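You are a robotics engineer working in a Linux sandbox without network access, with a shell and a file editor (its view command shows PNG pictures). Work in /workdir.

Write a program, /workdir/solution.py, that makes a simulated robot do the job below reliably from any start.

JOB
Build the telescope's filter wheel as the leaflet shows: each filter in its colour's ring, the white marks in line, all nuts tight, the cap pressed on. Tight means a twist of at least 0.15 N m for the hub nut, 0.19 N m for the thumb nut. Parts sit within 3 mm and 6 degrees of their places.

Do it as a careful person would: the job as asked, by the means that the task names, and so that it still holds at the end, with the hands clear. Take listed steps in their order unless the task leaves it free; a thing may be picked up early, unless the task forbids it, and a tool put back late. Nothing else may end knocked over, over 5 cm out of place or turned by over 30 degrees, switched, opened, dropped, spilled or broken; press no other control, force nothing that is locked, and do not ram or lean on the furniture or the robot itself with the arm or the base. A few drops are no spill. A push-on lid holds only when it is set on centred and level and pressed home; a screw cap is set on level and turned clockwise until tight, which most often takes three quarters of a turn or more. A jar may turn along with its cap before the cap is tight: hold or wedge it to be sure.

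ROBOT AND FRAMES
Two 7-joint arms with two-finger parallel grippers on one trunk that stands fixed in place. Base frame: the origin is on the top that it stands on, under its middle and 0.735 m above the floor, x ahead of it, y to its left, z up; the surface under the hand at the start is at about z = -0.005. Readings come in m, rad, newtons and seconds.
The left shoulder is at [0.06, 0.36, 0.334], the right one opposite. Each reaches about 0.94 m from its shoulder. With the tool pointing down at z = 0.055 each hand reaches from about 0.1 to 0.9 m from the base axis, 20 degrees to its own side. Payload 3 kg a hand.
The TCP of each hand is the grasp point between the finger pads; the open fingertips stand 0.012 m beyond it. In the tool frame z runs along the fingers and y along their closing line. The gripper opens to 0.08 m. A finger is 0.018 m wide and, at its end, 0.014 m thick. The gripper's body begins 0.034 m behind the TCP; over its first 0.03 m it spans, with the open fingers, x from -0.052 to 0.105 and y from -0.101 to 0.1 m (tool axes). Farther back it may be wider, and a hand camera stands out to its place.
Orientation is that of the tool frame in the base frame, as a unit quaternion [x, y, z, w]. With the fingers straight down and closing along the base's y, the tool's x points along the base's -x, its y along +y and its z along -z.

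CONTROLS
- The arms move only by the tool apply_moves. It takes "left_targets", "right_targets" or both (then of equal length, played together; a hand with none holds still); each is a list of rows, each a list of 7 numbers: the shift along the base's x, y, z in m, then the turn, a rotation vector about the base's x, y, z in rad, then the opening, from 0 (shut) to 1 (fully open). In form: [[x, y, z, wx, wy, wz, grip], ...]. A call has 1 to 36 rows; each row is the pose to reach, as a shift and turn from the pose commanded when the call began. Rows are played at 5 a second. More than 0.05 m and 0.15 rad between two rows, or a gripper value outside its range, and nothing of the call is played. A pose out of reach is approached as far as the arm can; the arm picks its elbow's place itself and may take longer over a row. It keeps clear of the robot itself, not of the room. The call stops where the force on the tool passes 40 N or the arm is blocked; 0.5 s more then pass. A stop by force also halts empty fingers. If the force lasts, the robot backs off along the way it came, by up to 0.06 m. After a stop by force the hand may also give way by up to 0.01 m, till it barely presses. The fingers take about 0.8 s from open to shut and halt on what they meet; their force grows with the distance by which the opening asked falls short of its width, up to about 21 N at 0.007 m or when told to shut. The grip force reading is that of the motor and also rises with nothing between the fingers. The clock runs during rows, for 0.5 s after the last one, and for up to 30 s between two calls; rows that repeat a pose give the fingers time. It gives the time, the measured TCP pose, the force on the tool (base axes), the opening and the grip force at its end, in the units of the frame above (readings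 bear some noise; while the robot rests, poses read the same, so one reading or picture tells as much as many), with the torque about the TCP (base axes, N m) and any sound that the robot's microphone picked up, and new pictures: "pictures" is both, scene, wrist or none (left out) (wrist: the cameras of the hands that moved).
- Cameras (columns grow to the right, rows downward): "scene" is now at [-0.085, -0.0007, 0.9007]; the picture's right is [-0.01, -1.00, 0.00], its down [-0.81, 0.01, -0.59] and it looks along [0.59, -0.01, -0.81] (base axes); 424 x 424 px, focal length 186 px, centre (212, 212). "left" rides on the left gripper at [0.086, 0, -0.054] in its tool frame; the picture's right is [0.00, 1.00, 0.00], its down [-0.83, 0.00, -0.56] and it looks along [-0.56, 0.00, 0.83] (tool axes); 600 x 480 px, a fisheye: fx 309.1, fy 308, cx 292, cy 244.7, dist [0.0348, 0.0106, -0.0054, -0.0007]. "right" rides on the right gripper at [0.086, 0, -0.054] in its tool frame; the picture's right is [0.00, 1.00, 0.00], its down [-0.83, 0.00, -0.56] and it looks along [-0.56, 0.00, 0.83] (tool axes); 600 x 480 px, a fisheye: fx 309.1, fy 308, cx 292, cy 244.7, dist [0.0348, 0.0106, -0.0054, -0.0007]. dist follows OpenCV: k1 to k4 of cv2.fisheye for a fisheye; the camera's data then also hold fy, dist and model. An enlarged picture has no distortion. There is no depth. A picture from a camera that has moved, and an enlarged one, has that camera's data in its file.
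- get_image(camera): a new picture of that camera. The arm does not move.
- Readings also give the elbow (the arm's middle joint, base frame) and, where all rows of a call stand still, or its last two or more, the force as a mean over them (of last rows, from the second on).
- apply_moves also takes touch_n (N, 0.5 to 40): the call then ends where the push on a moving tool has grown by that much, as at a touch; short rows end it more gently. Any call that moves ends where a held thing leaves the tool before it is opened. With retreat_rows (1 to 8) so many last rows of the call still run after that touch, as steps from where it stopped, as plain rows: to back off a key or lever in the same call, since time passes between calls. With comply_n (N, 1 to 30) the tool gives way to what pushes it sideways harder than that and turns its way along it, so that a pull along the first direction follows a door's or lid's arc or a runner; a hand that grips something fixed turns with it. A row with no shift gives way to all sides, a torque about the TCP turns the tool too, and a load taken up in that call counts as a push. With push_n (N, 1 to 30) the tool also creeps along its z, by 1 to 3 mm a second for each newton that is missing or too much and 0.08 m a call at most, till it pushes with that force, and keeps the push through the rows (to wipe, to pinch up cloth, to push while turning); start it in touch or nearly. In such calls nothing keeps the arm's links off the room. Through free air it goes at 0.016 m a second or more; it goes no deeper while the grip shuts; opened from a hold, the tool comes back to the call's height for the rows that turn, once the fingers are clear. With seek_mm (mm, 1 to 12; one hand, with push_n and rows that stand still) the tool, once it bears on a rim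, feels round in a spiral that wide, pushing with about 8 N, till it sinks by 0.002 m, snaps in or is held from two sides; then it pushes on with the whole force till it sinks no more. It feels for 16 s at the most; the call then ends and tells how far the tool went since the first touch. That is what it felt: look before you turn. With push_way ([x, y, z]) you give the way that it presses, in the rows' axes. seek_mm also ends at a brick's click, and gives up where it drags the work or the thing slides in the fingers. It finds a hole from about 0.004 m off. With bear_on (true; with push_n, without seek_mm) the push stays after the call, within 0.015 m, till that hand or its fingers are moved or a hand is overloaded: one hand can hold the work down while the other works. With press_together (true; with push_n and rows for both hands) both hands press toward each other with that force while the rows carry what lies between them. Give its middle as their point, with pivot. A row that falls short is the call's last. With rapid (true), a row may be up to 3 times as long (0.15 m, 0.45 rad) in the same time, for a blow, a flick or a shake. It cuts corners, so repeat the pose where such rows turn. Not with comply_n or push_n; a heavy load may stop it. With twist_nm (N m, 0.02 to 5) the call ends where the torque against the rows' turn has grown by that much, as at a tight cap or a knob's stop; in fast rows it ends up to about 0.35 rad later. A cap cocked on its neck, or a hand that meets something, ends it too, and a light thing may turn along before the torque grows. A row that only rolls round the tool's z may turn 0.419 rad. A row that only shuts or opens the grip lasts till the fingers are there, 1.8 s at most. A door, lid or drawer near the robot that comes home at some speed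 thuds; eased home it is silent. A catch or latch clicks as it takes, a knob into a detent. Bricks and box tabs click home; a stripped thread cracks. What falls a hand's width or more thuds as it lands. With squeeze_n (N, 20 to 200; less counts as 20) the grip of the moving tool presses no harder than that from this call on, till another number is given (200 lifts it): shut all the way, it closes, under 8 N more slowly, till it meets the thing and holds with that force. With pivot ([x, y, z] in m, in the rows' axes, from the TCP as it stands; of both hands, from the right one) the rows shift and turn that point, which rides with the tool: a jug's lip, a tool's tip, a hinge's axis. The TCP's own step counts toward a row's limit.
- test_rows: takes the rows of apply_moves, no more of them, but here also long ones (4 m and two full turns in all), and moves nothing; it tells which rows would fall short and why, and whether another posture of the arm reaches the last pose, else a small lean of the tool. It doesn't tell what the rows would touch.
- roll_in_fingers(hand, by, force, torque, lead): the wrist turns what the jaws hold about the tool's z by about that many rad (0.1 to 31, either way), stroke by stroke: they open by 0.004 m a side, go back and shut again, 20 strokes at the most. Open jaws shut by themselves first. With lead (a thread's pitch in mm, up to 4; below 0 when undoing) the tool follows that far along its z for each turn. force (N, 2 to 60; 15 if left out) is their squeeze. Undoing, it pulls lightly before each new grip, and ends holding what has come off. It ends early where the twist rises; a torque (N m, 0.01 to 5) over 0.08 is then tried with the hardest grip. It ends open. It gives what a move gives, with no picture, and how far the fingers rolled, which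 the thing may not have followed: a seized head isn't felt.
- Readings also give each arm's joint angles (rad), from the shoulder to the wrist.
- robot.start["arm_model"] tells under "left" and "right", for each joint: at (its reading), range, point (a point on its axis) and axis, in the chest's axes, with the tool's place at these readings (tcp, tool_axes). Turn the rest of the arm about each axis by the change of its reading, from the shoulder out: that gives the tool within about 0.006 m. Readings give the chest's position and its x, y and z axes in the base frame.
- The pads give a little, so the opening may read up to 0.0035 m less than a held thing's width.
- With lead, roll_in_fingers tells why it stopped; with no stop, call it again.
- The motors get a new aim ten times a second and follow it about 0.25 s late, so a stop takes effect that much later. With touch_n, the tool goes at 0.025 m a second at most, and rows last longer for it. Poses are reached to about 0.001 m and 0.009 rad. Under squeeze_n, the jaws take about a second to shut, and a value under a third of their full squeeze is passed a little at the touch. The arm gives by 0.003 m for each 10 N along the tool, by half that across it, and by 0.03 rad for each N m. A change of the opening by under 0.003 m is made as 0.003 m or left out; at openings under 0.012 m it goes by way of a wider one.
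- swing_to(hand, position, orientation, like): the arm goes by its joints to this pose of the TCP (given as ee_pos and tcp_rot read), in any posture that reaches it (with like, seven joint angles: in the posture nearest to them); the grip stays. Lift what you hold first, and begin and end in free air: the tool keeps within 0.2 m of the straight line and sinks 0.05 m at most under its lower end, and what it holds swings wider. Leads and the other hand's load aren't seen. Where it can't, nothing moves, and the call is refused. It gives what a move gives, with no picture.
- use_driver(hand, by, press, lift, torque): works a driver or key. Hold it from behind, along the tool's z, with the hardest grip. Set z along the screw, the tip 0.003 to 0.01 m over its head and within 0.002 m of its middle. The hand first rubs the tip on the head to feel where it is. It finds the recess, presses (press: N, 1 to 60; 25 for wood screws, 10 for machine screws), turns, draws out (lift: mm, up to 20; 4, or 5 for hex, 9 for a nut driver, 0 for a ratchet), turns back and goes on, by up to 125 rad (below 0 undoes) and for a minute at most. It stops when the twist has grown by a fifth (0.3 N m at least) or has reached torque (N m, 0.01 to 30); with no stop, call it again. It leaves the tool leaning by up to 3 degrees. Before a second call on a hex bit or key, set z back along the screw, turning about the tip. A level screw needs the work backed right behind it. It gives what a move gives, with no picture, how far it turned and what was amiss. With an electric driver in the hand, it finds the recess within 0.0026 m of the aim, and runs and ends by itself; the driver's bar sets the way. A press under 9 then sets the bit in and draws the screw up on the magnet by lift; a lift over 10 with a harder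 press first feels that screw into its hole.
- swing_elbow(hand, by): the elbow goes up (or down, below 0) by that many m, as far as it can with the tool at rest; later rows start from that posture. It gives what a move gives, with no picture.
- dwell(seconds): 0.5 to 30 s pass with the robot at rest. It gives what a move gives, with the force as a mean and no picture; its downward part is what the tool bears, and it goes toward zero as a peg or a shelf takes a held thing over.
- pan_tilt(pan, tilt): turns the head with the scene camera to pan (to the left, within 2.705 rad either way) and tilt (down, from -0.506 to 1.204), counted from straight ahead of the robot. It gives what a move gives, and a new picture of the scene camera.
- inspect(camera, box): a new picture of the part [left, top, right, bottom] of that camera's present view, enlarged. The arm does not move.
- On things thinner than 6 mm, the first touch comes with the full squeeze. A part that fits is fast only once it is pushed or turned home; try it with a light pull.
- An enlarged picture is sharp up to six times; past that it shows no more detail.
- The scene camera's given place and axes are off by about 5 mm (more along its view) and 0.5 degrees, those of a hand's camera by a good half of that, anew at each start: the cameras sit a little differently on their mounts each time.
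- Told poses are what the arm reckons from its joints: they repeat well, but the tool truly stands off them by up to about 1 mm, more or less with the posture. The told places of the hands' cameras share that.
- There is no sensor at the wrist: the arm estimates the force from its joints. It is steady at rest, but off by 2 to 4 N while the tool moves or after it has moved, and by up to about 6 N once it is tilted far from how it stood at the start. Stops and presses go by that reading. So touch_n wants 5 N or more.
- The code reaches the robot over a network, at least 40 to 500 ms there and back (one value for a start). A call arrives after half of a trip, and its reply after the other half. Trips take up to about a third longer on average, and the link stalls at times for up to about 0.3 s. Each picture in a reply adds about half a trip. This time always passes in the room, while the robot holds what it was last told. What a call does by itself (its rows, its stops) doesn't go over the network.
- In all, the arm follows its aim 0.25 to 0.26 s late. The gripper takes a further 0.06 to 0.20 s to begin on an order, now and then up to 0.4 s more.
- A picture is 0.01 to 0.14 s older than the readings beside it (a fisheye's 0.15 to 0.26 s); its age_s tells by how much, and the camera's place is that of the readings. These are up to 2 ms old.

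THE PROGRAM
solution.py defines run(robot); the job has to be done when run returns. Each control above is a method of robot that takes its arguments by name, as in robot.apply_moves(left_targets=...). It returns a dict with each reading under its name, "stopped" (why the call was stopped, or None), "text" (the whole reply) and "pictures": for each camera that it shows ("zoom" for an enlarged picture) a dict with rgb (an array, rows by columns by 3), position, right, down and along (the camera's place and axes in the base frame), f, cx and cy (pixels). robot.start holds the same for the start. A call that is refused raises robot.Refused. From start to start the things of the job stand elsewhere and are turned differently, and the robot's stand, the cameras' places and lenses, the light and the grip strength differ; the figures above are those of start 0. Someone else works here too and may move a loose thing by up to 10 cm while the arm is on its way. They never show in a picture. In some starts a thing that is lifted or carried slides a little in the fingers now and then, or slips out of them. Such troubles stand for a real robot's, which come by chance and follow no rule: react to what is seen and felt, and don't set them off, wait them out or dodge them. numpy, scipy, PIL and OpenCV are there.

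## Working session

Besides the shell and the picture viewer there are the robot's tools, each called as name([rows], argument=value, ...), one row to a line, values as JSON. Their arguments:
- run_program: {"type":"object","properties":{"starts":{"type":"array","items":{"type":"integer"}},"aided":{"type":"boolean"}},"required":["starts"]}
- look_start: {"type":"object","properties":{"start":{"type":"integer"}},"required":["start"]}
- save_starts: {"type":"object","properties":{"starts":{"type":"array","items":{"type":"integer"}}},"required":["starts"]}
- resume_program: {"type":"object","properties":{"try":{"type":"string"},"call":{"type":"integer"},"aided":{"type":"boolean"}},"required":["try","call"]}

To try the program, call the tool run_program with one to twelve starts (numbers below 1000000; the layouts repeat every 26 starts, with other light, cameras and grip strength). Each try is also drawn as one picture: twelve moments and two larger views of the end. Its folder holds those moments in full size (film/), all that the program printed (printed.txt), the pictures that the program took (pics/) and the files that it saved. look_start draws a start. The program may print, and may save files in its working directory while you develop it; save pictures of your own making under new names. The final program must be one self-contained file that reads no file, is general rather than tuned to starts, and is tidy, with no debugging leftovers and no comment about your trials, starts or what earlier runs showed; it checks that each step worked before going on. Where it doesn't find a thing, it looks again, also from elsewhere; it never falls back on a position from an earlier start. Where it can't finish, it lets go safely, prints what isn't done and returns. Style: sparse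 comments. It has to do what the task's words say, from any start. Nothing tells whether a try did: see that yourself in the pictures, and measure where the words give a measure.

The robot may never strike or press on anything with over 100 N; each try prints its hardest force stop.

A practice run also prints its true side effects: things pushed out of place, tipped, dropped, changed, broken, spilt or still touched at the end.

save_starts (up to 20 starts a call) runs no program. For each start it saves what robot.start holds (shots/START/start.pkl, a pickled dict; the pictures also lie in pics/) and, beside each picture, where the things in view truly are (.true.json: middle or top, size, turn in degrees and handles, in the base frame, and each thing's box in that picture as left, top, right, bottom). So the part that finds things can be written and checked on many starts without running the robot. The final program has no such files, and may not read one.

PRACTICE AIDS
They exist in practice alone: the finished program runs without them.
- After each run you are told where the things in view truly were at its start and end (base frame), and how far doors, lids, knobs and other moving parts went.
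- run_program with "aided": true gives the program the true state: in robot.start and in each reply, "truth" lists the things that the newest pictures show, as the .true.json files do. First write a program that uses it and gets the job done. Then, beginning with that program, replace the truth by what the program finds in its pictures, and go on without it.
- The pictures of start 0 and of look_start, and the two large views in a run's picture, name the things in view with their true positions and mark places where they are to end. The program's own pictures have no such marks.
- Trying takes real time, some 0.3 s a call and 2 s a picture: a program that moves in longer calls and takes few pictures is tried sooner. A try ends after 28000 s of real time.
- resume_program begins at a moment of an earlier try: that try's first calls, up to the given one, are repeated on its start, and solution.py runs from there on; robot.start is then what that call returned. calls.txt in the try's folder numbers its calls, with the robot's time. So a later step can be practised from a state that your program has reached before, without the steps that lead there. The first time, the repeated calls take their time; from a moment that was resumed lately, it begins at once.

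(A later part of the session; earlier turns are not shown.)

```bash
cd /workdir && ls && ls src dev runs && wc -l src/*.py && cat dev/build.py && cat dev/dbg.py
```

```text
dev
pics
runs
shots
solution.py
src
src_bak_a
start0
dev:
base0.py
build.py
cap.py
cs.py
dbg.py
ed.py
f1.py
f2.py
f3.py
fal.py
far.py
geo.py
h_cap.py
h_drop.py
h_slip.py
h_slip2.py
ho.py
inhand.py
k1.py
l1.py
layouts.png
layouts.py
leaflet.png
lib.py
m.png
m1.png
m2.png
m3.png
mkstate.py
mock.py
mock.txt
mont.py
moved.py
reg.py
src_v1
strokes.py
t1.py
t2.py
t3.py
t4.py
t5.py
t6.py
t7.py
truth.py
v.py
x0.py
x1.py
x2.py
x3.py
x4.py
x5.py

runs:
002_start1
003_start0
004_start0
006_start6
007_start6
008_start6
009_start6
010_start32
011_start52
011_start53
011_start54
011_start57
011_start59
011_start60
011_start63
011_start64
011_start67
011_start70
012_start6
013_start78
013_start79
013_start85
013_start89
013_start90
013_start92
014_start107
014_start108
014_start111
014_start116
014_start122
014_start123
015_start123
016_start123
017_start123
018_start123
019_start10
019_start5
020_start10
020_start5
021_start10
021_start13
021_start2
021_start5
022_start13
022_start2
022_start5
022_start7
023_start15
024_start20
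024_start21
024_start22
024_start23
024_start24
024_start25

src:
10_head.py
20_shapes.py
30_vision.py
40_arm.py
50_bench.py
60_finder.py
70_job.py
   90 src/10_head.py
  122 src/20_shapes.py
  317 src/30_vision.py
  215 src/40_arm.py
  196 src/50_bench.py
  228 src/60_finder.py
  465 src/70_job.py
 1633 total
import sys,glob
src=''.join(open(f).read() for f in sorted(glob.glob('/workdir/src/*.py')))
for f in sys.argv[1:]: src+='\n\n'+open(f).read()
open('/workdir/solution.py','w').write(src.rstrip()+'\n')
compile(src,'solution.py','exec')
import sys,time,pickle,traceback
np.set_printoptions(suppress=True,linewidth=250,precision=2)
_LOG=open('log.txt','w'); _S={'n':0,'t':0,'pic':0,'d':0,'truth':[]}; _SHOTS=[]
def show(p): return '[%.1f %.1f %.1f y%.1f l%.1f]'%(*(p[:3,3]*1e3),np.degrees(yaw_of(p)),np.degrees(lean_of(p)))
def _f(x):
    if isinstance(x,np.ndarray) and x.shape==(4,4): return show(x)
    if isinstance(x,np.ndarray) and x.ndim==1 and len(x)>3: return '%d values %.2f..%.2f'%(len(x),x[0],x[-1])
    if isinstance(x,Part): return x.name
    if isinstance(x,Arm): return x.side
    if isinstance(x,Shot): return 'pic%d'%x.number
    if isinstance(x,Shape): return ([k for k,v in globals().items() if v is x]+['shape'])[0]
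    if isinstance(x,(float,np.floating)): return '%.4g'%x
    if isinstance(x,(tuple,list)): return '('+' '.join(map(_f,x))+')' if len(x)<5 else '(..)'
    return str(x)[:30]
def log(*a): print('%4d %6.1f '%(_S['n'],_S['t'])+' '*_S['d'],*a,file=_LOG,flush=True)
class Spy:
    def __init__(s,r): s.r=r; s.start=r.start; s.Refused=r.Refused
    def __getattr__(s,k):
        f=getattr(s.r,k)
        def g(**kw):
            o=f(**kw); _S['n']+=1; _S['t']=o.get('time_s') or _S['t']
            if o.get('truth'): _S['truth']=o['truth']
            h=kw.get('hand') or ('left' if 'left_targets' in kw else 'right')
            x=[l[:90] for l in o['text'].split('\n') if not l.startswith(('left_','right_','chest','head','time_s','left joints','right joints','stopped','picture'))]
            if k not in('dwell','inspect','get_image','test_rows'):
                log('#',h[0],k.replace('apply_moves',''),*['%s=%s'%(a,b) for a,b in kw.items() if 'targets' not in a and a not in('hand','push_way')],np.array(o[h+'_ee_pos'])*1e3,'q7 %.2f'%o[h+'_joint angles'][6],'F',*o[h+'_contact_force'],'Mz',o[h+'_moment'][2],'gap %.1f'%(o[h+'_finger_gap']*1e3),('STOP '+o['stopped'].split(':')[-1][:50]) if o['stopped'] else '',*x)
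            elif any('heard' in l for l in x): log('#',k,*x)
            return o
        return g
def _wrap(owner,name,enter=True):
    f=owner[name] if isinstance(owner,dict) else getattr(owner,name,None)
    if f is None: return
    def g(*a,**k):
        args=' '.join(_f(x) for x in (a if isinstance(owner,dict) else a[1:]))
        if enter: log('>',name,args)
        _S['d']+=1
        try: r=f(*a,**k)
        finally: _S['d']-=1
        if r is not None and not(name=='fit' and sys._getframe(1).f_code.co_name in('match','<listcomp>','<genexpr>','match_fallen') or name=='fit' and a[-1] in(.005,.004)): log('<',name,'' if enter else args,'=',_f(r))
        return r
    if isinstance(owner,dict): owner[name]=g
    else: setattr(owner,name,g)
for _n in('match','fit','find_leaflet'): _wrap(globals(),_n,False)
for _c,_skip in((Job,('check_grip','best_placing','persist','build','clear_hands','let_go','approach','locate','fit_up_to')),(Finder,('view_pose','screened','viewpoints','candidates','calibration_views','views_round','guesses'))):
    for _n in list(vars(_c)):
        if not _n.startswith('_') and _n not in _skip and callable(vars(_c)[_n]) and not isinstance(vars(_c)[_n],staticmethod): _wrap(_c,_n)
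_wrap(Arm,'feel_down',False)
_shoot=Arm.shoot
def _sh(self,*a,**k):
    s=_shoot(self,*a,**k); s.number=len(_SHOTS)
    _SHOTS.append(dict(side=self.side,lens={k:v for k,v in s.lens.items() if k!='rgb'},tool=s.tool,mount=s.mount,gap=s.gap,white=s.white,truth=_S['truth'],call=_S['n'],hold=self.hold if self.held else None,table=self.table)); return s
Arm.shoot=_sh
def _init(self,*a): Exception.__init__(self,*a); log('!! SETBACK',*a)
Setback.__init__=_init
_run=run
def run(robot):
    t=time.time()
    try: _run(Spy(robot))
    finally: pickle.dump(_SHOTS,open('shots.pkl','wb')); print('real %.0f s, cpu %.0f, %d pictures'%(time.time()-t,time.process_time(),len(_SHOTS)))
def _state(job):
    b=job.bench
    return dict(leaflet=b.leaflet,parts=[{k:getattr(p,k) for k in('pose','known','seated','done','felt','missed')} for p in b.parts],
      arms=[{k:getattr(a,k) for k in('mount','table','white','aim','opening')} for a in b.arms])
_fp=Job.fit_part
def _fit_part(self,part):
    pickle.dump(_state(self),open('state_%d.pkl'%_S['n'],'wb')); return _fp(self,part)
Job.fit_part=_fit_part
def restore(robot,file):
    st=dict(pickle.load(open('/workdir/shots/0/start.pkl','rb'))); st.update(robot.start)
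    st['pictures']={h:robot.get_image(camera=h)['pictures'][h] for h in('left','right')}
    robot.start=st; job=Job(robot); s=pickle.load(open(file,'rb')); job.bench.leaflet=s['leaflet']
    for o,d in zip(job.bench.parts+job.bench.arms,s['parts']+s['arms']): vars(o).update(d)
    return job
_mf=match_fallen
def match_fallen(shots,*a):
    r=_mf(shots,*a); log('fallen',a[-1],_f(shots),*[_f(x) for x in r[:3]]); _CASES.append(dict(pics=[s.number for s in shots],shape=_f(a[0]),args=a[1:],screens=[(_f(s),p) for s,p in shots[0].screens],result=r)); pickle.dump(_CASES,open('cases.pkl','wb')); return r
_CASES=[]
```

```bash
cd /workdir && cat src/10_head.py src/20_shapes.py
```

```text
"""Builds the solar filter wheel: wheel, hub nut, six filters, cover, two thumb nuts, dust cap.

Parts are found by fitting their edges to pictures of the hand cameras, whose mounts are measured
first. Each part is looked at before it is gripped, in the fingers, and again in its seat.
Lengths are in metres; a pose is a 4 x 4 matrix, and a part's origin is the middle of its foot.
"""
import contextlib
import copy
import itertools

import cv2
import numpy as np
from scipy.spatial.transform import Rotation

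TURN = 2 * np.pi
UP = np.array([0.0, 0.0, 1.0])


class Setback(Exception):
    """A step did not work out; it may be tried again after a new look."""


class DeadEnd(Exception):
    """The job can't be finished."""


# ---------------------------------------------------------------- poses

def frame(position=(0, 0, 0), turn=(0, 0, 0)):
    pose = np.eye(4)
    pose[:3, :3] = cv2.Rodrigues(np.array(turn, float))[0]
    pose[:3, 3] = position
    return pose


def level(x, y, z, yaw=0.0):
    return frame((x, y, z), (0, 0, yaw))


def shifted(pose, shift):
    return frame(shift) @ pose


def spun(pose, yaws):
    return np.array([pose @ level(0, 0, 0, yaw) for yaw in yaws])


def inverse(pose):
    return np.linalg.inv(pose)


def carry(pose, points):
    return np.asarray(points) @ pose[:3, :3].T + pose[:3, 3]


def turn_between(start, end):
    return Rotation.from_matrix(end[:3, :3] @ start[:3, :3].T).as_rotvec()


def nudged(pose, shift, turn):
    """The pose shifted, and turned about its own origin, in the outer axes."""
    result = frame(turn=turn) @ pose
    result[:3, 3] = pose[:3, 3] + shift
    return result


def yaw_of(pose):
    return np.arctan2(pose[1, 0], pose[0, 0])


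def lean_of(pose):
    return np.arccos(np.clip(pose[2, 2], -1, 1))


def wrap(angle):
    return (angle + np.pi) % TURN - np.pi


def norm(vectors):
    return np.linalg.norm(vectors, axis=-1)


def unit(vectors):
    return vectors / (norm(vectors)[..., None] + 1e-12)


def heading(angle):
    return np.array([np.cos(angle), np.sin(angle), 0.0])


# ---------------------------------------------------------------- shapes of the parts

class Shape:
    """What a kind of part looks like, and where it is gripped.

    edges: samples (point, tangent). solids: upright cylinders (x, y, radius, foot, top) that hide
    what is behind them; hull adds those that only take up room. paint: (points, colour) pairs.
    folds: how often its outline repeats in a turn, 0 if it is round. width: that of its handle.
    tips: how far the fingertips stay over its foot. underside: edges that show only from below.
    """

    def __init__(self, edges, solids=(), hull=(), paint=(), folds=0, width=0.0, tips=0.0, underside=()):
        self.edges, self.all_edges = np.vstack(edges), np.vstack([*edges, *underside])
        self.solids, self.hull = list(solids), [*solids, *hull]
        self.paint, self.folds, self.width, self.tips = paint, folds, width, tips
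        self.radius, self.height = norm(self.edges[:, :2]).max(), self.edges[:, 2].max()
        self.middle, self.overturned = self.height / 2 * UP, frame(self.height * UP, (np.pi, 0, 0))


def off_parts(points, things):
    """How far points are from (shape, pose) pairs; height counts fivefold, being better known."""
    room = np.ones(np.shape(points)[:-1])
    for shape, pose in things:
        local = carry(inverse(pose), points)
        for x, y, radius, _, top in shape.hull:
            aside = np.hypot(local[..., 0] - x, local[..., 1] - y) - radius
            beyond = np.maximum(local[..., 2] - top, -0.005 - local[..., 2])
            room = np.minimum(room, np.maximum(aside, 5 * beyond))
    return room


def circle(radius, z, count, centre=(0, 0), arc=(0, TURN)):
    angle = arc[0] + (np.arange(count) + 0.5) / count * (arc[1] - arc[0])
    cos, sin, zero = np.cos(angle), np.sin(angle), np.zeros(count)
    return np.stack([centre[0] + radius * cos, centre[1] + radius * sin, zero + z, -sin, cos, zero], 1)


def line(start, end, count):
    start, end = np.array(start, float), np.array(end, float)
    points = np.linspace(start, end, count + 2)[1:-1]
    return np.hstack([points, np.tile(unit(end - start), (count, 1))])


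def white_mark(half_width, base, tip, z):
    corners = [(-half_width, base, z), (half_width, base, z), (0, tip, z)]
    return [line(corners[i - 1], corners[i], 12) for i in range(3)]


def eared_outline(z):
    body, ear = 0.078, 0.011
    half = np.arccos((body - ear) / STUD_X)
    edges = []
    for side in (0, np.pi):
        stud = STUD_X * heading(side)
        edges += [circle(body, z, 30, arc=(side + half, side + np.pi - half)),
                  circle(ear, z, 10, stud, (side - half, side + half))]
        edges += [line(body * heading(a) + z * UP, stud + ear * heading(a) + z * UP, 14)
                  for a in (side - half, side + half)]
    return edges


def ears(foot, top):
    return [(k * STUD_X, 0, 0.078 - 0.067 * abs(k), foot, top) for k in (-1, -0.85, -0.6, -0.3, 0.3, 0.6, 0.85, 1)]


def nut_shape(height, ridges=0):
    foot = height - 0.0086
    knurl = [line(point, point + 0.008 * UP, 3) for point in circle(0.0128, foot, ridges)[:, :3]]
    return Shape([circle(0.003, height, 30), circle(0.0128, height - 0.00055, 60), circle(0.0128, foot, 60), *knurl],
                 [(0, 0, 0.013, foot, height)], width=0.026, tips=height - 0.009,
                 underside=[circle(0.003, 0, 20), circle(0.0068, 0, 30)])


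def on_sheet(across, up):
    return np.array([-0.5 * up, across, 0.007 + 0.866 * up])


STUD_X = 0.092
STUDS = [(STUD_X, 0), (-STUD_X, 0)]
TUBE = (0, 0.05)
INDEX_PIN = 0.026 * heading(-TURN / 6)
COLOURS = ("blue", "purple", "black", "red", "yellow", "green")
RINGS = [0.05 * heading(TURN * (k + 0.5) / 6) for k in range(6)]
SPINDLE_TOP, STUD_TOP, HUB_TOP, PLATE_TOP, TUBE_TOP = 0.046, 0.0485, 0.021, 0.0145, 0.0326
WHEEL_SEAT, COVER_SEAT, CAP_SEAT = 0.014, 0.0202, 0.0208

HOUSING = Shape(
    [circle(0.0308, 0.01385, 80), circle(0.0739, 0.0198, 80), circle(0.078, 0.0198, 60),
     circle(0.01335, 0.011, 30, TUBE), circle(0.002, SPINDLE_TOP, 10),
     *(circle(0.002, STUD_TOP, 10, stud) for stud in STUDS),
     *(circle(0.007, 0.032, 14, stud) for stud in STUDS),
     *white_mark(0.0087, -0.0818, -0.0942, 0.0186), *eared_outline(0.011)],
    [(0, 0, 0.078, 0, 0.011), (0, 0, 0.004, 0, 0.033), (0, 0, 0.003, 0, SPINDLE_TOP),
     *((*stud, 0.007, 0, 0.032) for stud in STUDS), *((*stud, 0.003, 0, STUD_TOP) for stud in STUDS)],
    hull=[(0, 0, 0.078, 0, 0.02), *ears(0, 0.011), *((x, -0.089, 0.015, 0, 0.0186) for x in (-0.008, 0.008))],
    paint=[(circle(0.052, 0.011, 40), "black")], folds=2, width=0.008, tips=0.022)
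WHEEL = Shape(
    [circle(0.0715, 0.006, 90), circle(0.0042, HUB_TOP, 20), circle(0.00367, 0.006, 20, INDEX_PIN),
     *(circle(0.0197, 0.006, 40, ring) for ring in RINGS)],
    [(0, 0, 0.0715, 0, 0.006), (0, 0, 0.013, 0, HUB_TOP)],
    paint=[(circle(0.0177, 0.006, 24, ring), colour) for ring, colour in zip(RINGS, COLOURS)],
    folds=6, width=0.026, tips=0.008)
COVER = Shape(
    [*eared_outline(PLATE_TOP), *white_mark(0.0089, -0.0617, -0.0744, PLATE_TOP),
     *(circle(0.00333, PLATE_TOP, 16, stud) for stud in STUDS), circle(0.019, 0.0335, 30),
     circle(0.0155, TUBE_TOP, 36, TUBE), circle(0.01315, TUBE_TOP, 36, TUBE)],
    [(0, 0, 0.078, 0, PLATE_TOP), (0, 0, 0.019, 0, 0.0343), (*TUBE, 0.0158, 0, TUBE_TOP),
     *ears(PLATE_TOP - 0.003, PLATE_TOP)],
    paint=[(circle(0.058, PLATE_TOP, 40), "red")], folds=2, width=0.041, tips=0.017)
FILTER = Shape([circle(0.0118, 0.016, 50), circle(0.0159, 0.0155, 60), circle(0.0159, 0.0064, 60)],
               [(0, 0, 0.016, 0.0064, 0.016), (0, 0, 0.014, 0, 0.016)], width=0.032, tips=0.008,
               underside=[circle(0.0119, 0, 50), circle(0.0138, 0, 50)])
CAP = Shape([circle(0.0176, 0.014, 30), circle(0.01845, 0.0132, 70), circle(0.01845, 0.0005, 70)],
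            [(0, 0, 0.01845, 0.0005, 0.014)], width=0.037, tips=0.002, underside=[circle(0.0162, 0, 60)])
HUB_NUT, THUMB_NUT = nut_shape(0.011), nut_shape(0.013)
KNURLED = {nut: nut_shape(nut.height, 30) for nut in (HUB_NUT, THUMB_NUT)}

SHEET_HALF, SHEET_LENGTH, STAND_DEPTH = 0.21, 0.297, 0.195
SHEET_CORNERS = [on_sheet(side * SHEET_HALF, top * SHEET_LENGTH) for side, top in ((-1, 0), (1, 0), (1, 1), (-1, 1))]
LEAFLET = Shape([line(SHEET_CORNERS[k - 1], SHEET_CORNERS[k], 40) for k in range(4)])
```

```bash
cd /workdir && cat src/30_vision.py
```

```text
# ---------------------------------------------------------------- pictures

def tint_of(hue, saturation):
    return saturation * np.exp(1j * np.radians(hue))


TINTS = {"blue": tint_of(221, 0.58), "purple": tint_of(270, 0.45), "black": tint_of(0, 0.03),
         "red": tint_of(1, 0.62), "yellow": tint_of(46, 0.7), "green": tint_of(135, 0.52)}


def behind_cylinders(points, eye, solids, margin):
    hidden = np.zeros(len(points), bool)
    rays = eye - points
    for x, y, radius, foot, top in solids:
        enter, leave = np.sort(([[foot - min(margin, 0)], [top + margin]] - points[:, 2]) / (rays[:, 2] + 1e-9), 0)
        enter = np.maximum(enter, 0)
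        to_axis = (x, y) - points[:, :2]
        nearest = np.clip((to_axis * rays[:, :2]).sum(1) / (norm(rays[:, :2]) ** 2 + 1e-12), enter, leave)
        hidden |= (leave > 0) & (norm(rays[:, :2] * nearest[:, None] - to_axis) < radius + margin)
    return hidden


def behind_box(points, eye, low, high):
    rays = points - eye + 1e-12
    first, second = (np.array(low) - eye) / rays, (np.array(high) - eye) / rays
    enter, leave = np.minimum(first, second).max(-1), np.maximum(first, second).min(-1)
    return (enter < leave) & (enter < 1) & (leave > 0)


class Camera:
    """A hand camera where it stands: told pose, measured error of the mount, lens, and the hand."""

    def __init__(self, lens, told, mount, tool, gap):
        self.lens, self.told, self.mount, self.tool, self.gap = lens, told, mount, tool, gap
        self.screens, self.white = [], np.ones(3)

    @property
    def pose(self):
        return self.told @ self.mount

    @property
    def eye(self):
        return self.pose[:3, 3]

    def project(self, points):
        x, y, z = np.moveaxis(carry(inverse(self.pose), points), -1, 0)
        lens = self.lens
        if lens.get("model") == "fisheye":
            off_axis = np.hypot(x, y) + 1e-12
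            angle = np.minimum(np.arctan2(off_axis, z), 1.4)
            scale = angle * np.polyval([*lens["dist"][::-1], 1], angle ** 2) / off_axis
        else:
            scale = 1 / np.maximum(z, 1e-4)
        return np.stack([lens["cx"] - 0.5 + lens["f"] * scale * x,
                         lens["cy"] - 0.5 + lens.get("fy", lens["f"]) * scale * y], -1)

    def sees(self, points):
        """Which points lie in the picture, and neither behind the hand nor behind a screen."""
        pixels = self.project(points)
        size = np.array(self.lens["rgb"].shape[1::-1])
        seen = ((pixels > 3) & (pixels < size - 4)).all(-1)
        seen &= unit(points - self.eye) @ self.pose[:3, 2] > np.cos(1.04)
        to_tool = inverse(self.tool)
        local, eye = carry(to_tool, points), carry(to_tool, self.eye)
        seen &= ~behind_box(local, eye, (-0.03, -0.11, -0.1), (0.026, 0.11, -0.032))
        for side in (-1, 1):
            inner = self.gap / 2 + 0.0005
            for thick, front in ((0.018, 0.013), (0.03, -0.008)):
                seen &= ~behind_box(local, eye, (-0.012, side * inner, -0.04),
                                    (0.012, side * (inner + thick), front))
        for shape, pose in self.screens:
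            back = inverse(pose)
            seen &= ~behind_cylinders(carry(back, points), carry(back, self.eye), shape.solids, 0.0015)
        return seen


class Shot(Camera):
    def __init__(self, picture, mount, tool, gap):
        told = frame(picture["position"])
        told[:3, :3] = np.stack([picture["right"], picture["down"], picture["along"]], 1)
        super().__init__(picture, told, mount, tool, gap)
        self.image = cv2.GaussianBlur(np.asarray(picture["rgb"], np.float32), (0, 0), 0.8)

    def colours(self, points):
        """The picture at a grid of points (rows by columns by 3)."""
        pixels = self.project(points).astype(np.float32)
        return cv2.remap(self.image, pixels, None, cv2.INTER_LINEAR, borderMode=cv2.BORDER_REPLICATE)

    def tints(self, points):
        hsv = cv2.cvtColor(self.colours(points) / np.float32(self.white), cv2.COLOR_RGB2HSV)
        return tint_of(hsv[..., 0], hsv[..., 1])

    def likeness(self, grid, colour):
        seen = self.sees(grid.reshape(-1, 3)).reshape(grid.shape[:2])
        return seen * np.exp(-(abs(self.tints(grid) - TINTS[colour]) / 0.3) ** 2)

    def facing_edges(self, shape, pose):
        eye = carry(inverse(pose), self.eye)
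        edges = shape.edges if eye[2] > 0 else shape.all_edges
        edges = edges[~behind_cylinders(edges[:, :3], eye, shape.solids, -0.0006)]
        return np.hstack([carry(pose, edges[:, :3]), edges[:, 3:] @ pose[:3, :3].T])

    def visible_edges(self, shape, pose):
        edges = self.facing_edges(shape, pose)
        return edges[self.sees(edges[:, :3])]

    def edge_map(self, grid):
        """The strength and direction of the picture's edges, redrawn on a level grid."""
        view = 22 * np.sqrt(self.colours(grid) + 12)
        seen = self.sees(grid.reshape(-1, 3)).reshape(grid.shape[:2])
        along_x, along_y = (cv2.Sobel(view, cv2.CV_32F, *order) / 4 for order in ((0, 1), (1, 0)))
        field = np.dstack([(along_x ** 2 - along_y ** 2).sum(2), (2 * along_x * along_y).sum(2)])
        field *= (seen / ((along_x ** 2 + along_y ** 2).sum(2) + 25 ** 2))[..., None]
        return cv2.GaussianBlur(field, (0, 0), 0.8)

    def stencil(self, shape, pose, centre, half, step):
        """What a shape would give in an edge map round centre."""
        edges = self.facing_edges(shape, pose)
        rays = edges[:, :3] - self.eye
        cells = np.rint((self.eye + rays * (centre[2] - self.eye[2]) / rays[:, 2:] - centre)[:, :2] / step)
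        inside = (np.abs(cells) <= half).all(1)
        x, y, _ = unit(edges[:, 3:] - rays * edges[:, 5:] / rays[:, 2:])[inside].T
        stencil = np.zeros((2 * half + 1, 2 * half + 1, 2), np.float32)
        np.add.at(stencil, tuple(cells[inside].astype(int).T + half), np.stack([y * y - x * x, -2 * x * y], 1))
        return stencil


def edge_offsets(shot, shape, pose, reach):
    """For each visible edge sample: how far across the line of sight the picture has that edge."""
    edges = shot.visible_edges(shape, pose)
    points, tangents = edges[:, :3], edges[:, 3:]
    pixel = norm(pose[:3, 3] - shot.eye) / shot.lens["f"]
    if not len(points):
        return points, points, np.zeros(0), np.zeros(0), pixel
    across = unit(np.cross(points - shot.eye, tangents))
    step = max(reach / 10, 0.5 * pixel)
    ticks = np.arange(-12, 13)
    grid = points[:, None] + across[:, None] * (ticks * step)[:, None]
    profile = sum(shot.colours(grid + k * pixel * tangents[:, None]) for k in (-3, -1, 1, 3)) / 4
    profile = 22 * np.sqrt(profile + 12)
    slope = norm(profile[:, 2:] - profile[:, :-2]) * max(1.0, pixel / step)
    before, middle, after = slope[:, :-2], slope[:, 1:-1], slope[:, 2:]
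    peaks = middle * (middle >= before) * (middle > after)
    best = np.arange(len(points)), np.argmax(np.sqrt(peaks) * np.exp(-0.5 * (ticks[2:-2] / 8) ** 2), 1)
    between = 0.5 * (before - after)[best] / ((before - 2 * middle + after)[best] - 1e-6)
    offsets = (best[1] - 10 + np.clip(between, -0.5, 0.5)) * step
    return points, across, offsets, np.clip((peaks[best] - 4) / 12, 0, 1), pixel


RESTING = (0.02, 0.02, 0.0001, 1e-5, 1e-5, 0.2)
LEVEL = (0.02, 0.02, 0.005, 0.001, 0.001, 0.2)
NEARBY = (0.003, 0.003, 0.0003, 0.05, 0.05, 0.05)
LOOSE = (0.01, 0.01, 0.01, 0.1, 0.1, 0.1)


def fit(shots, shape, pose, spread, reach, calibrate=False):
    """The pose at which the shape's edges meet those in the shots, and the share that do.

    spread is the trust in the given pose (shift, then turn). With calibrate, the error of the
    shots' common mount is fitted too.
    """
    prior = np.r_[spread, [0.003] * 3, [0.006] * 3, [0.0002] * (3 * len(shots))]
    prior[6:12] *= 1 if calibrate else 1e-6
    prior[12:] *= 1 if len(shots) > 1 else 1e-6
    total = np.zeros(len(prior))
    start, mount, share = pose, shots[0].mount, 0.0
    for window in np.geomspace(reach, 0.0005, 7):
        slopes, misses, weights, scales = [], [], [], []
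        for k, shot in enumerate(shots):
            own = slice(12 + 3 * k, 15 + 3 * k)
            points, across, offsets, weight, pixel = edge_offsets(shot, shape, shifted(pose, total[own]), window)
            slope = np.zeros((len(points), len(prior)))
            slope[:, :3] = slope[:, own] = across
            slope[:, 3:6] = np.cross(points - pose[:3, 3], across)
            slope[:, 6:9] = -across @ shot.pose[:3, :3]
            slope[:, 9:12] = -np.cross(points - shot.eye, across) @ shot.pose[:3, :3]
            slopes.append(slope)
            misses.append(offsets)
            weights.append(weight)
            scales.append(np.full(len(points), max(window / 4, 0.7 * pixel)))
        slope, miss, weight, scale = (np.concatenate(x) for x in (slopes, misses, weights, scales))
        if len(miss) < 20:
            return pose, 0.0
        change = np.zeros(len(prior))
        for _ in range(6):
            rest = (miss - slope @ change) / scale
            trust = weight / (1 + rest ** 2) / (2 * scale) ** 2
            change = np.linalg.solve(slope.T @ (slope * trust[:, None]) + np.diag(prior ** -2),
                                     slope.T @ (trust * miss) - total / prior ** 2)
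        total += change
        pose = nudged(start, total[:3], total[3:6])
        share = np.mean((np.abs(rest) < 2) & (weight > 0.1))
        if calibrate:
            for shot in shots:
                shot.mount = mount @ frame(total[6:9], total[9:12])
    return pose, share


def sweep(shots, shape, poses, span, step, colour=None):
    """Yields the poses, shifted level within span, at which the edges match; the best first, with its score."""
    centre = carry(poses[0], shape.middle) - shape.middle + np.median(shape.edges[:, 2]) * UP
    half = int((shape.radius + 0.012) / step)
    steps = np.arange(-round(span / step) - half, round(span / step) + half + 1) * step
    shifts = np.stack(np.meshgrid(steps, steps, [0.0], indexing="ij"), -1)[:, :, 0]
    maps = [shot.edge_map(centre + shifts) for shot in shots]
    scores = np.dstack([sum(cv2.matchTemplate(edge_map, shot.stencil(shape, pose, centre, half, step), cv2.TM_CCORR)
                            for shot, edge_map in zip(shots, maps)) for pose in poses])
    if colour:
        likeness = cv2.GaussianBlur(sum(shot.likeness(centre + shifts, colour) for shot in shots), (0, 0), 0.008 / step)
        scores += 0.4 * len(shape.edges) * likeness[half:-half, half:-half, None]
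    shifts, axes = shifts[half:-half, half:-half], np.array(poses)[:, :3, 2]
    while scores.max() > 0:
        row, column, best = np.unravel_index(scores.argmax(), scores.shape)
        found = shifted(poses[best], shifts[row, column])
        count = sum(max(len(shot.visible_edges(shape, found)), 0.3 * len(shape.edges)) for shot in shots)
        yield found, scores[row, column, best] / count
        near = norm(shifts - shifts[row, column]) < 1.5 * shape.radius
        scores[near] *= axes @ axes[best] < 0.9


def match(shot, shape, pose, span=0.012):
    """The pose of a level part near the given one, and how well it shows there (0 to 1)."""
    poses = spun(pose, np.linspace(-0.16, 0.16, 11) if shape.folds else [0])
    pose, score = next(sweep([shot], shape, poses, span, 0.0013 if shape.folds else 0.0007), (pose, 0.0))
    pose, share = fit([shot], shape, pose, LEVEL if shape.folds else RESTING, 0.002)
    return pose, (score + share) / 2


def alike_poses(shape, pose):
    return spun(pose, np.arange(shape.folds) * TURN / shape.folds)


def attitudes(shape):
    """The ways in which a part may lie after a fall, as poses round its middle."""
    leans = (0, 0.15, 0.3) if shape.folds else np.linspace(0, np.pi, 13)
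    yaws = np.arange(0, TURN / shape.folds, 0.087) if shape.folds else [0]
    return [pose for lean in leans for way in np.linspace(0, TURN, round(1 + 24 * np.sin(lean)), endpoint=False)
            for pose in spun(frame(turn=lean * heading(way)) @ frame(-shape.middle), yaws)]


def distinct(shape, guesses, apart, alike=-1.0):
    """The guesses without those that lie near an earlier one and have a like axis."""
    kept = []
    for pose, score in guesses:
        middle, axis = carry(pose, shape.middle), pose[:3, 2]
        if all(norm(middle - place) > apart or axis @ other < alike for place, other in kept):
            kept.append((middle, axis))
            yield pose, score


def match_fallen(shots, shape, colour, place, span):
    """Poses of a part that may lie anyhow and on other things, with their quality; the best first."""
    def showing(pose):
        return np.mean([shot.sees(shot.facing_edges(shape, pose)[:, :3]).mean() for shot in shots])

    def sunk(pose):
        waist = carry(pose, shape.middle) + circle(0.9 * shape.radius, 0, 12)[:, :3]
        return np.mean(off_parts(waist, shots[0].screens) < 0) > 0.6

    step, ways, looks = 0.003 if shape.folds else 0.0013, attitudes(shape), KNURLED.get(shape, shape)
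    guesses = [guess for height in shape.height / 2 + np.arange(0, 0.055, 0.004) for guess in
               itertools.islice(sweep(shots, looks, shifted(ways, place + height * UP), span, step, colour), 30)]
    guesses = sorted((guess for guess in guesses if not sunk(guess[0])), key=lambda guess: -guess[1] * showing(guess[0]))
    variants = alike_poses(shape, np.eye(4)) if shape.folds else [np.eye(4), shape.overturned]
    found = []
    for rough, _ in itertools.islice(distinct(shape, guesses, 0.006, 0.9), 20 if shape.folds else 80):
        for variant in variants:
            pose, share = fit(shots, shape, rough @ variant, LOOSE, 0.004)
            if share > 0.4 and not sunk(pose):
                _, score = next(sweep(shots, looks, [pose], 0, step / 2), (pose, 0.0))
                # The upright cap's edges are among those of the overturned one, so the latter gets a lead.
                lead = 0.05 * (shape is CAP and pose[2, 2] < 0)
                found.append((pose, min(showing(pose) / 0.65, 1) * (score + 2 * share) / 3 + lead))
    return sorted(found, key=lambda guess: -guess[1])


def colour_at(shot, points):
    points = points[shot.sees(points)]
    if not len(points):
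        return None
    tints = shot.tints(points[None])[0]
    tint = tints[abs(tints) >= np.percentile(abs(tints), 35)].mean()
    return min(TINTS, key=lambda name: abs(tint - TINTS[name]))


def colour_of(shot, shape, pose):
    """The colour of a small round part, from the near side of its wall and the face that shows."""
    _, _, radius, foot, top = shape.solids[0]
    x, y, z = carry(inverse(pose), shot.eye)
    near, far = (top, foot) if z > 0 else (foot, top)
    wall = circle(radius, (far + 2 * near) / 3, 20, arc=np.arctan2(y, x) + np.array([-1, 1]))
    return colour_at(shot, carry(pose, np.vstack([wall, circle(radius - 0.002, near, 24)])[:, :3]))


def paint_share(shot, shape, pose):
    return np.mean([colour_at(shot, carry(pose, spots[:, :3])) == colour for spots, colour in shape.paint])


def find_leaflet(shot, table):
    """The leaflet's pose, by its pattern of paper and drawings, and how well its outline shows."""
    marks = [(y, up, -1.0) for y in (-0.134, 0, 0.134) for up in (0.045, 0.135, 0.215)]
    marks += [(y, up, 1.0) for y in (-0.19, -0.067, 0.06, 0.192) for up in (0.06, 0.105, 0.145, 0.24)]
    marks += [(y, up, -0.5) for y in (-0.232, 0.232) for up in (0.02, 0.08, 0.14)]
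    marks += [(y, up, tone) for y in (-0.065, 0.065, 0.19) for up, tone in ((-0.02, -0.5), (0.02, 1.0))]
    points, tones = np.array([on_sheet(y, up) for y, up, _ in marks]), np.array(marks)[:, 2]
    places = np.array(list(itertools.product(np.arange(0.15, 0.7, 0.012), np.arange(-0.5, 0.5, 0.012), [table])))
    guesses = []
    for yaw in np.arange(-0.6, 0.6, 0.06):
        grid = places[:, None] + carry(level(0, 0, 0, yaw), points)
        seen = shot.sees(grid.reshape(-1, 3)).reshape(grid.shape[:2])
        light, tone = (seen * (x - (seen * x).sum(1, keepdims=True) / (seen.sum(1, keepdims=True) + 1e-9))
                       for x in (np.log(shot.colours(grid).min(2) + 40), tones))
        scores = (light * tone).sum(1) / (norm(light) + 0.3)
        guesses.append((scores.max(), level(*places[scores.argmax()], yaw)))
    return fit([shot], LEAFLET, max(guesses, key=lambda guess: guess[0])[1], LEVEL, 0.02)
```

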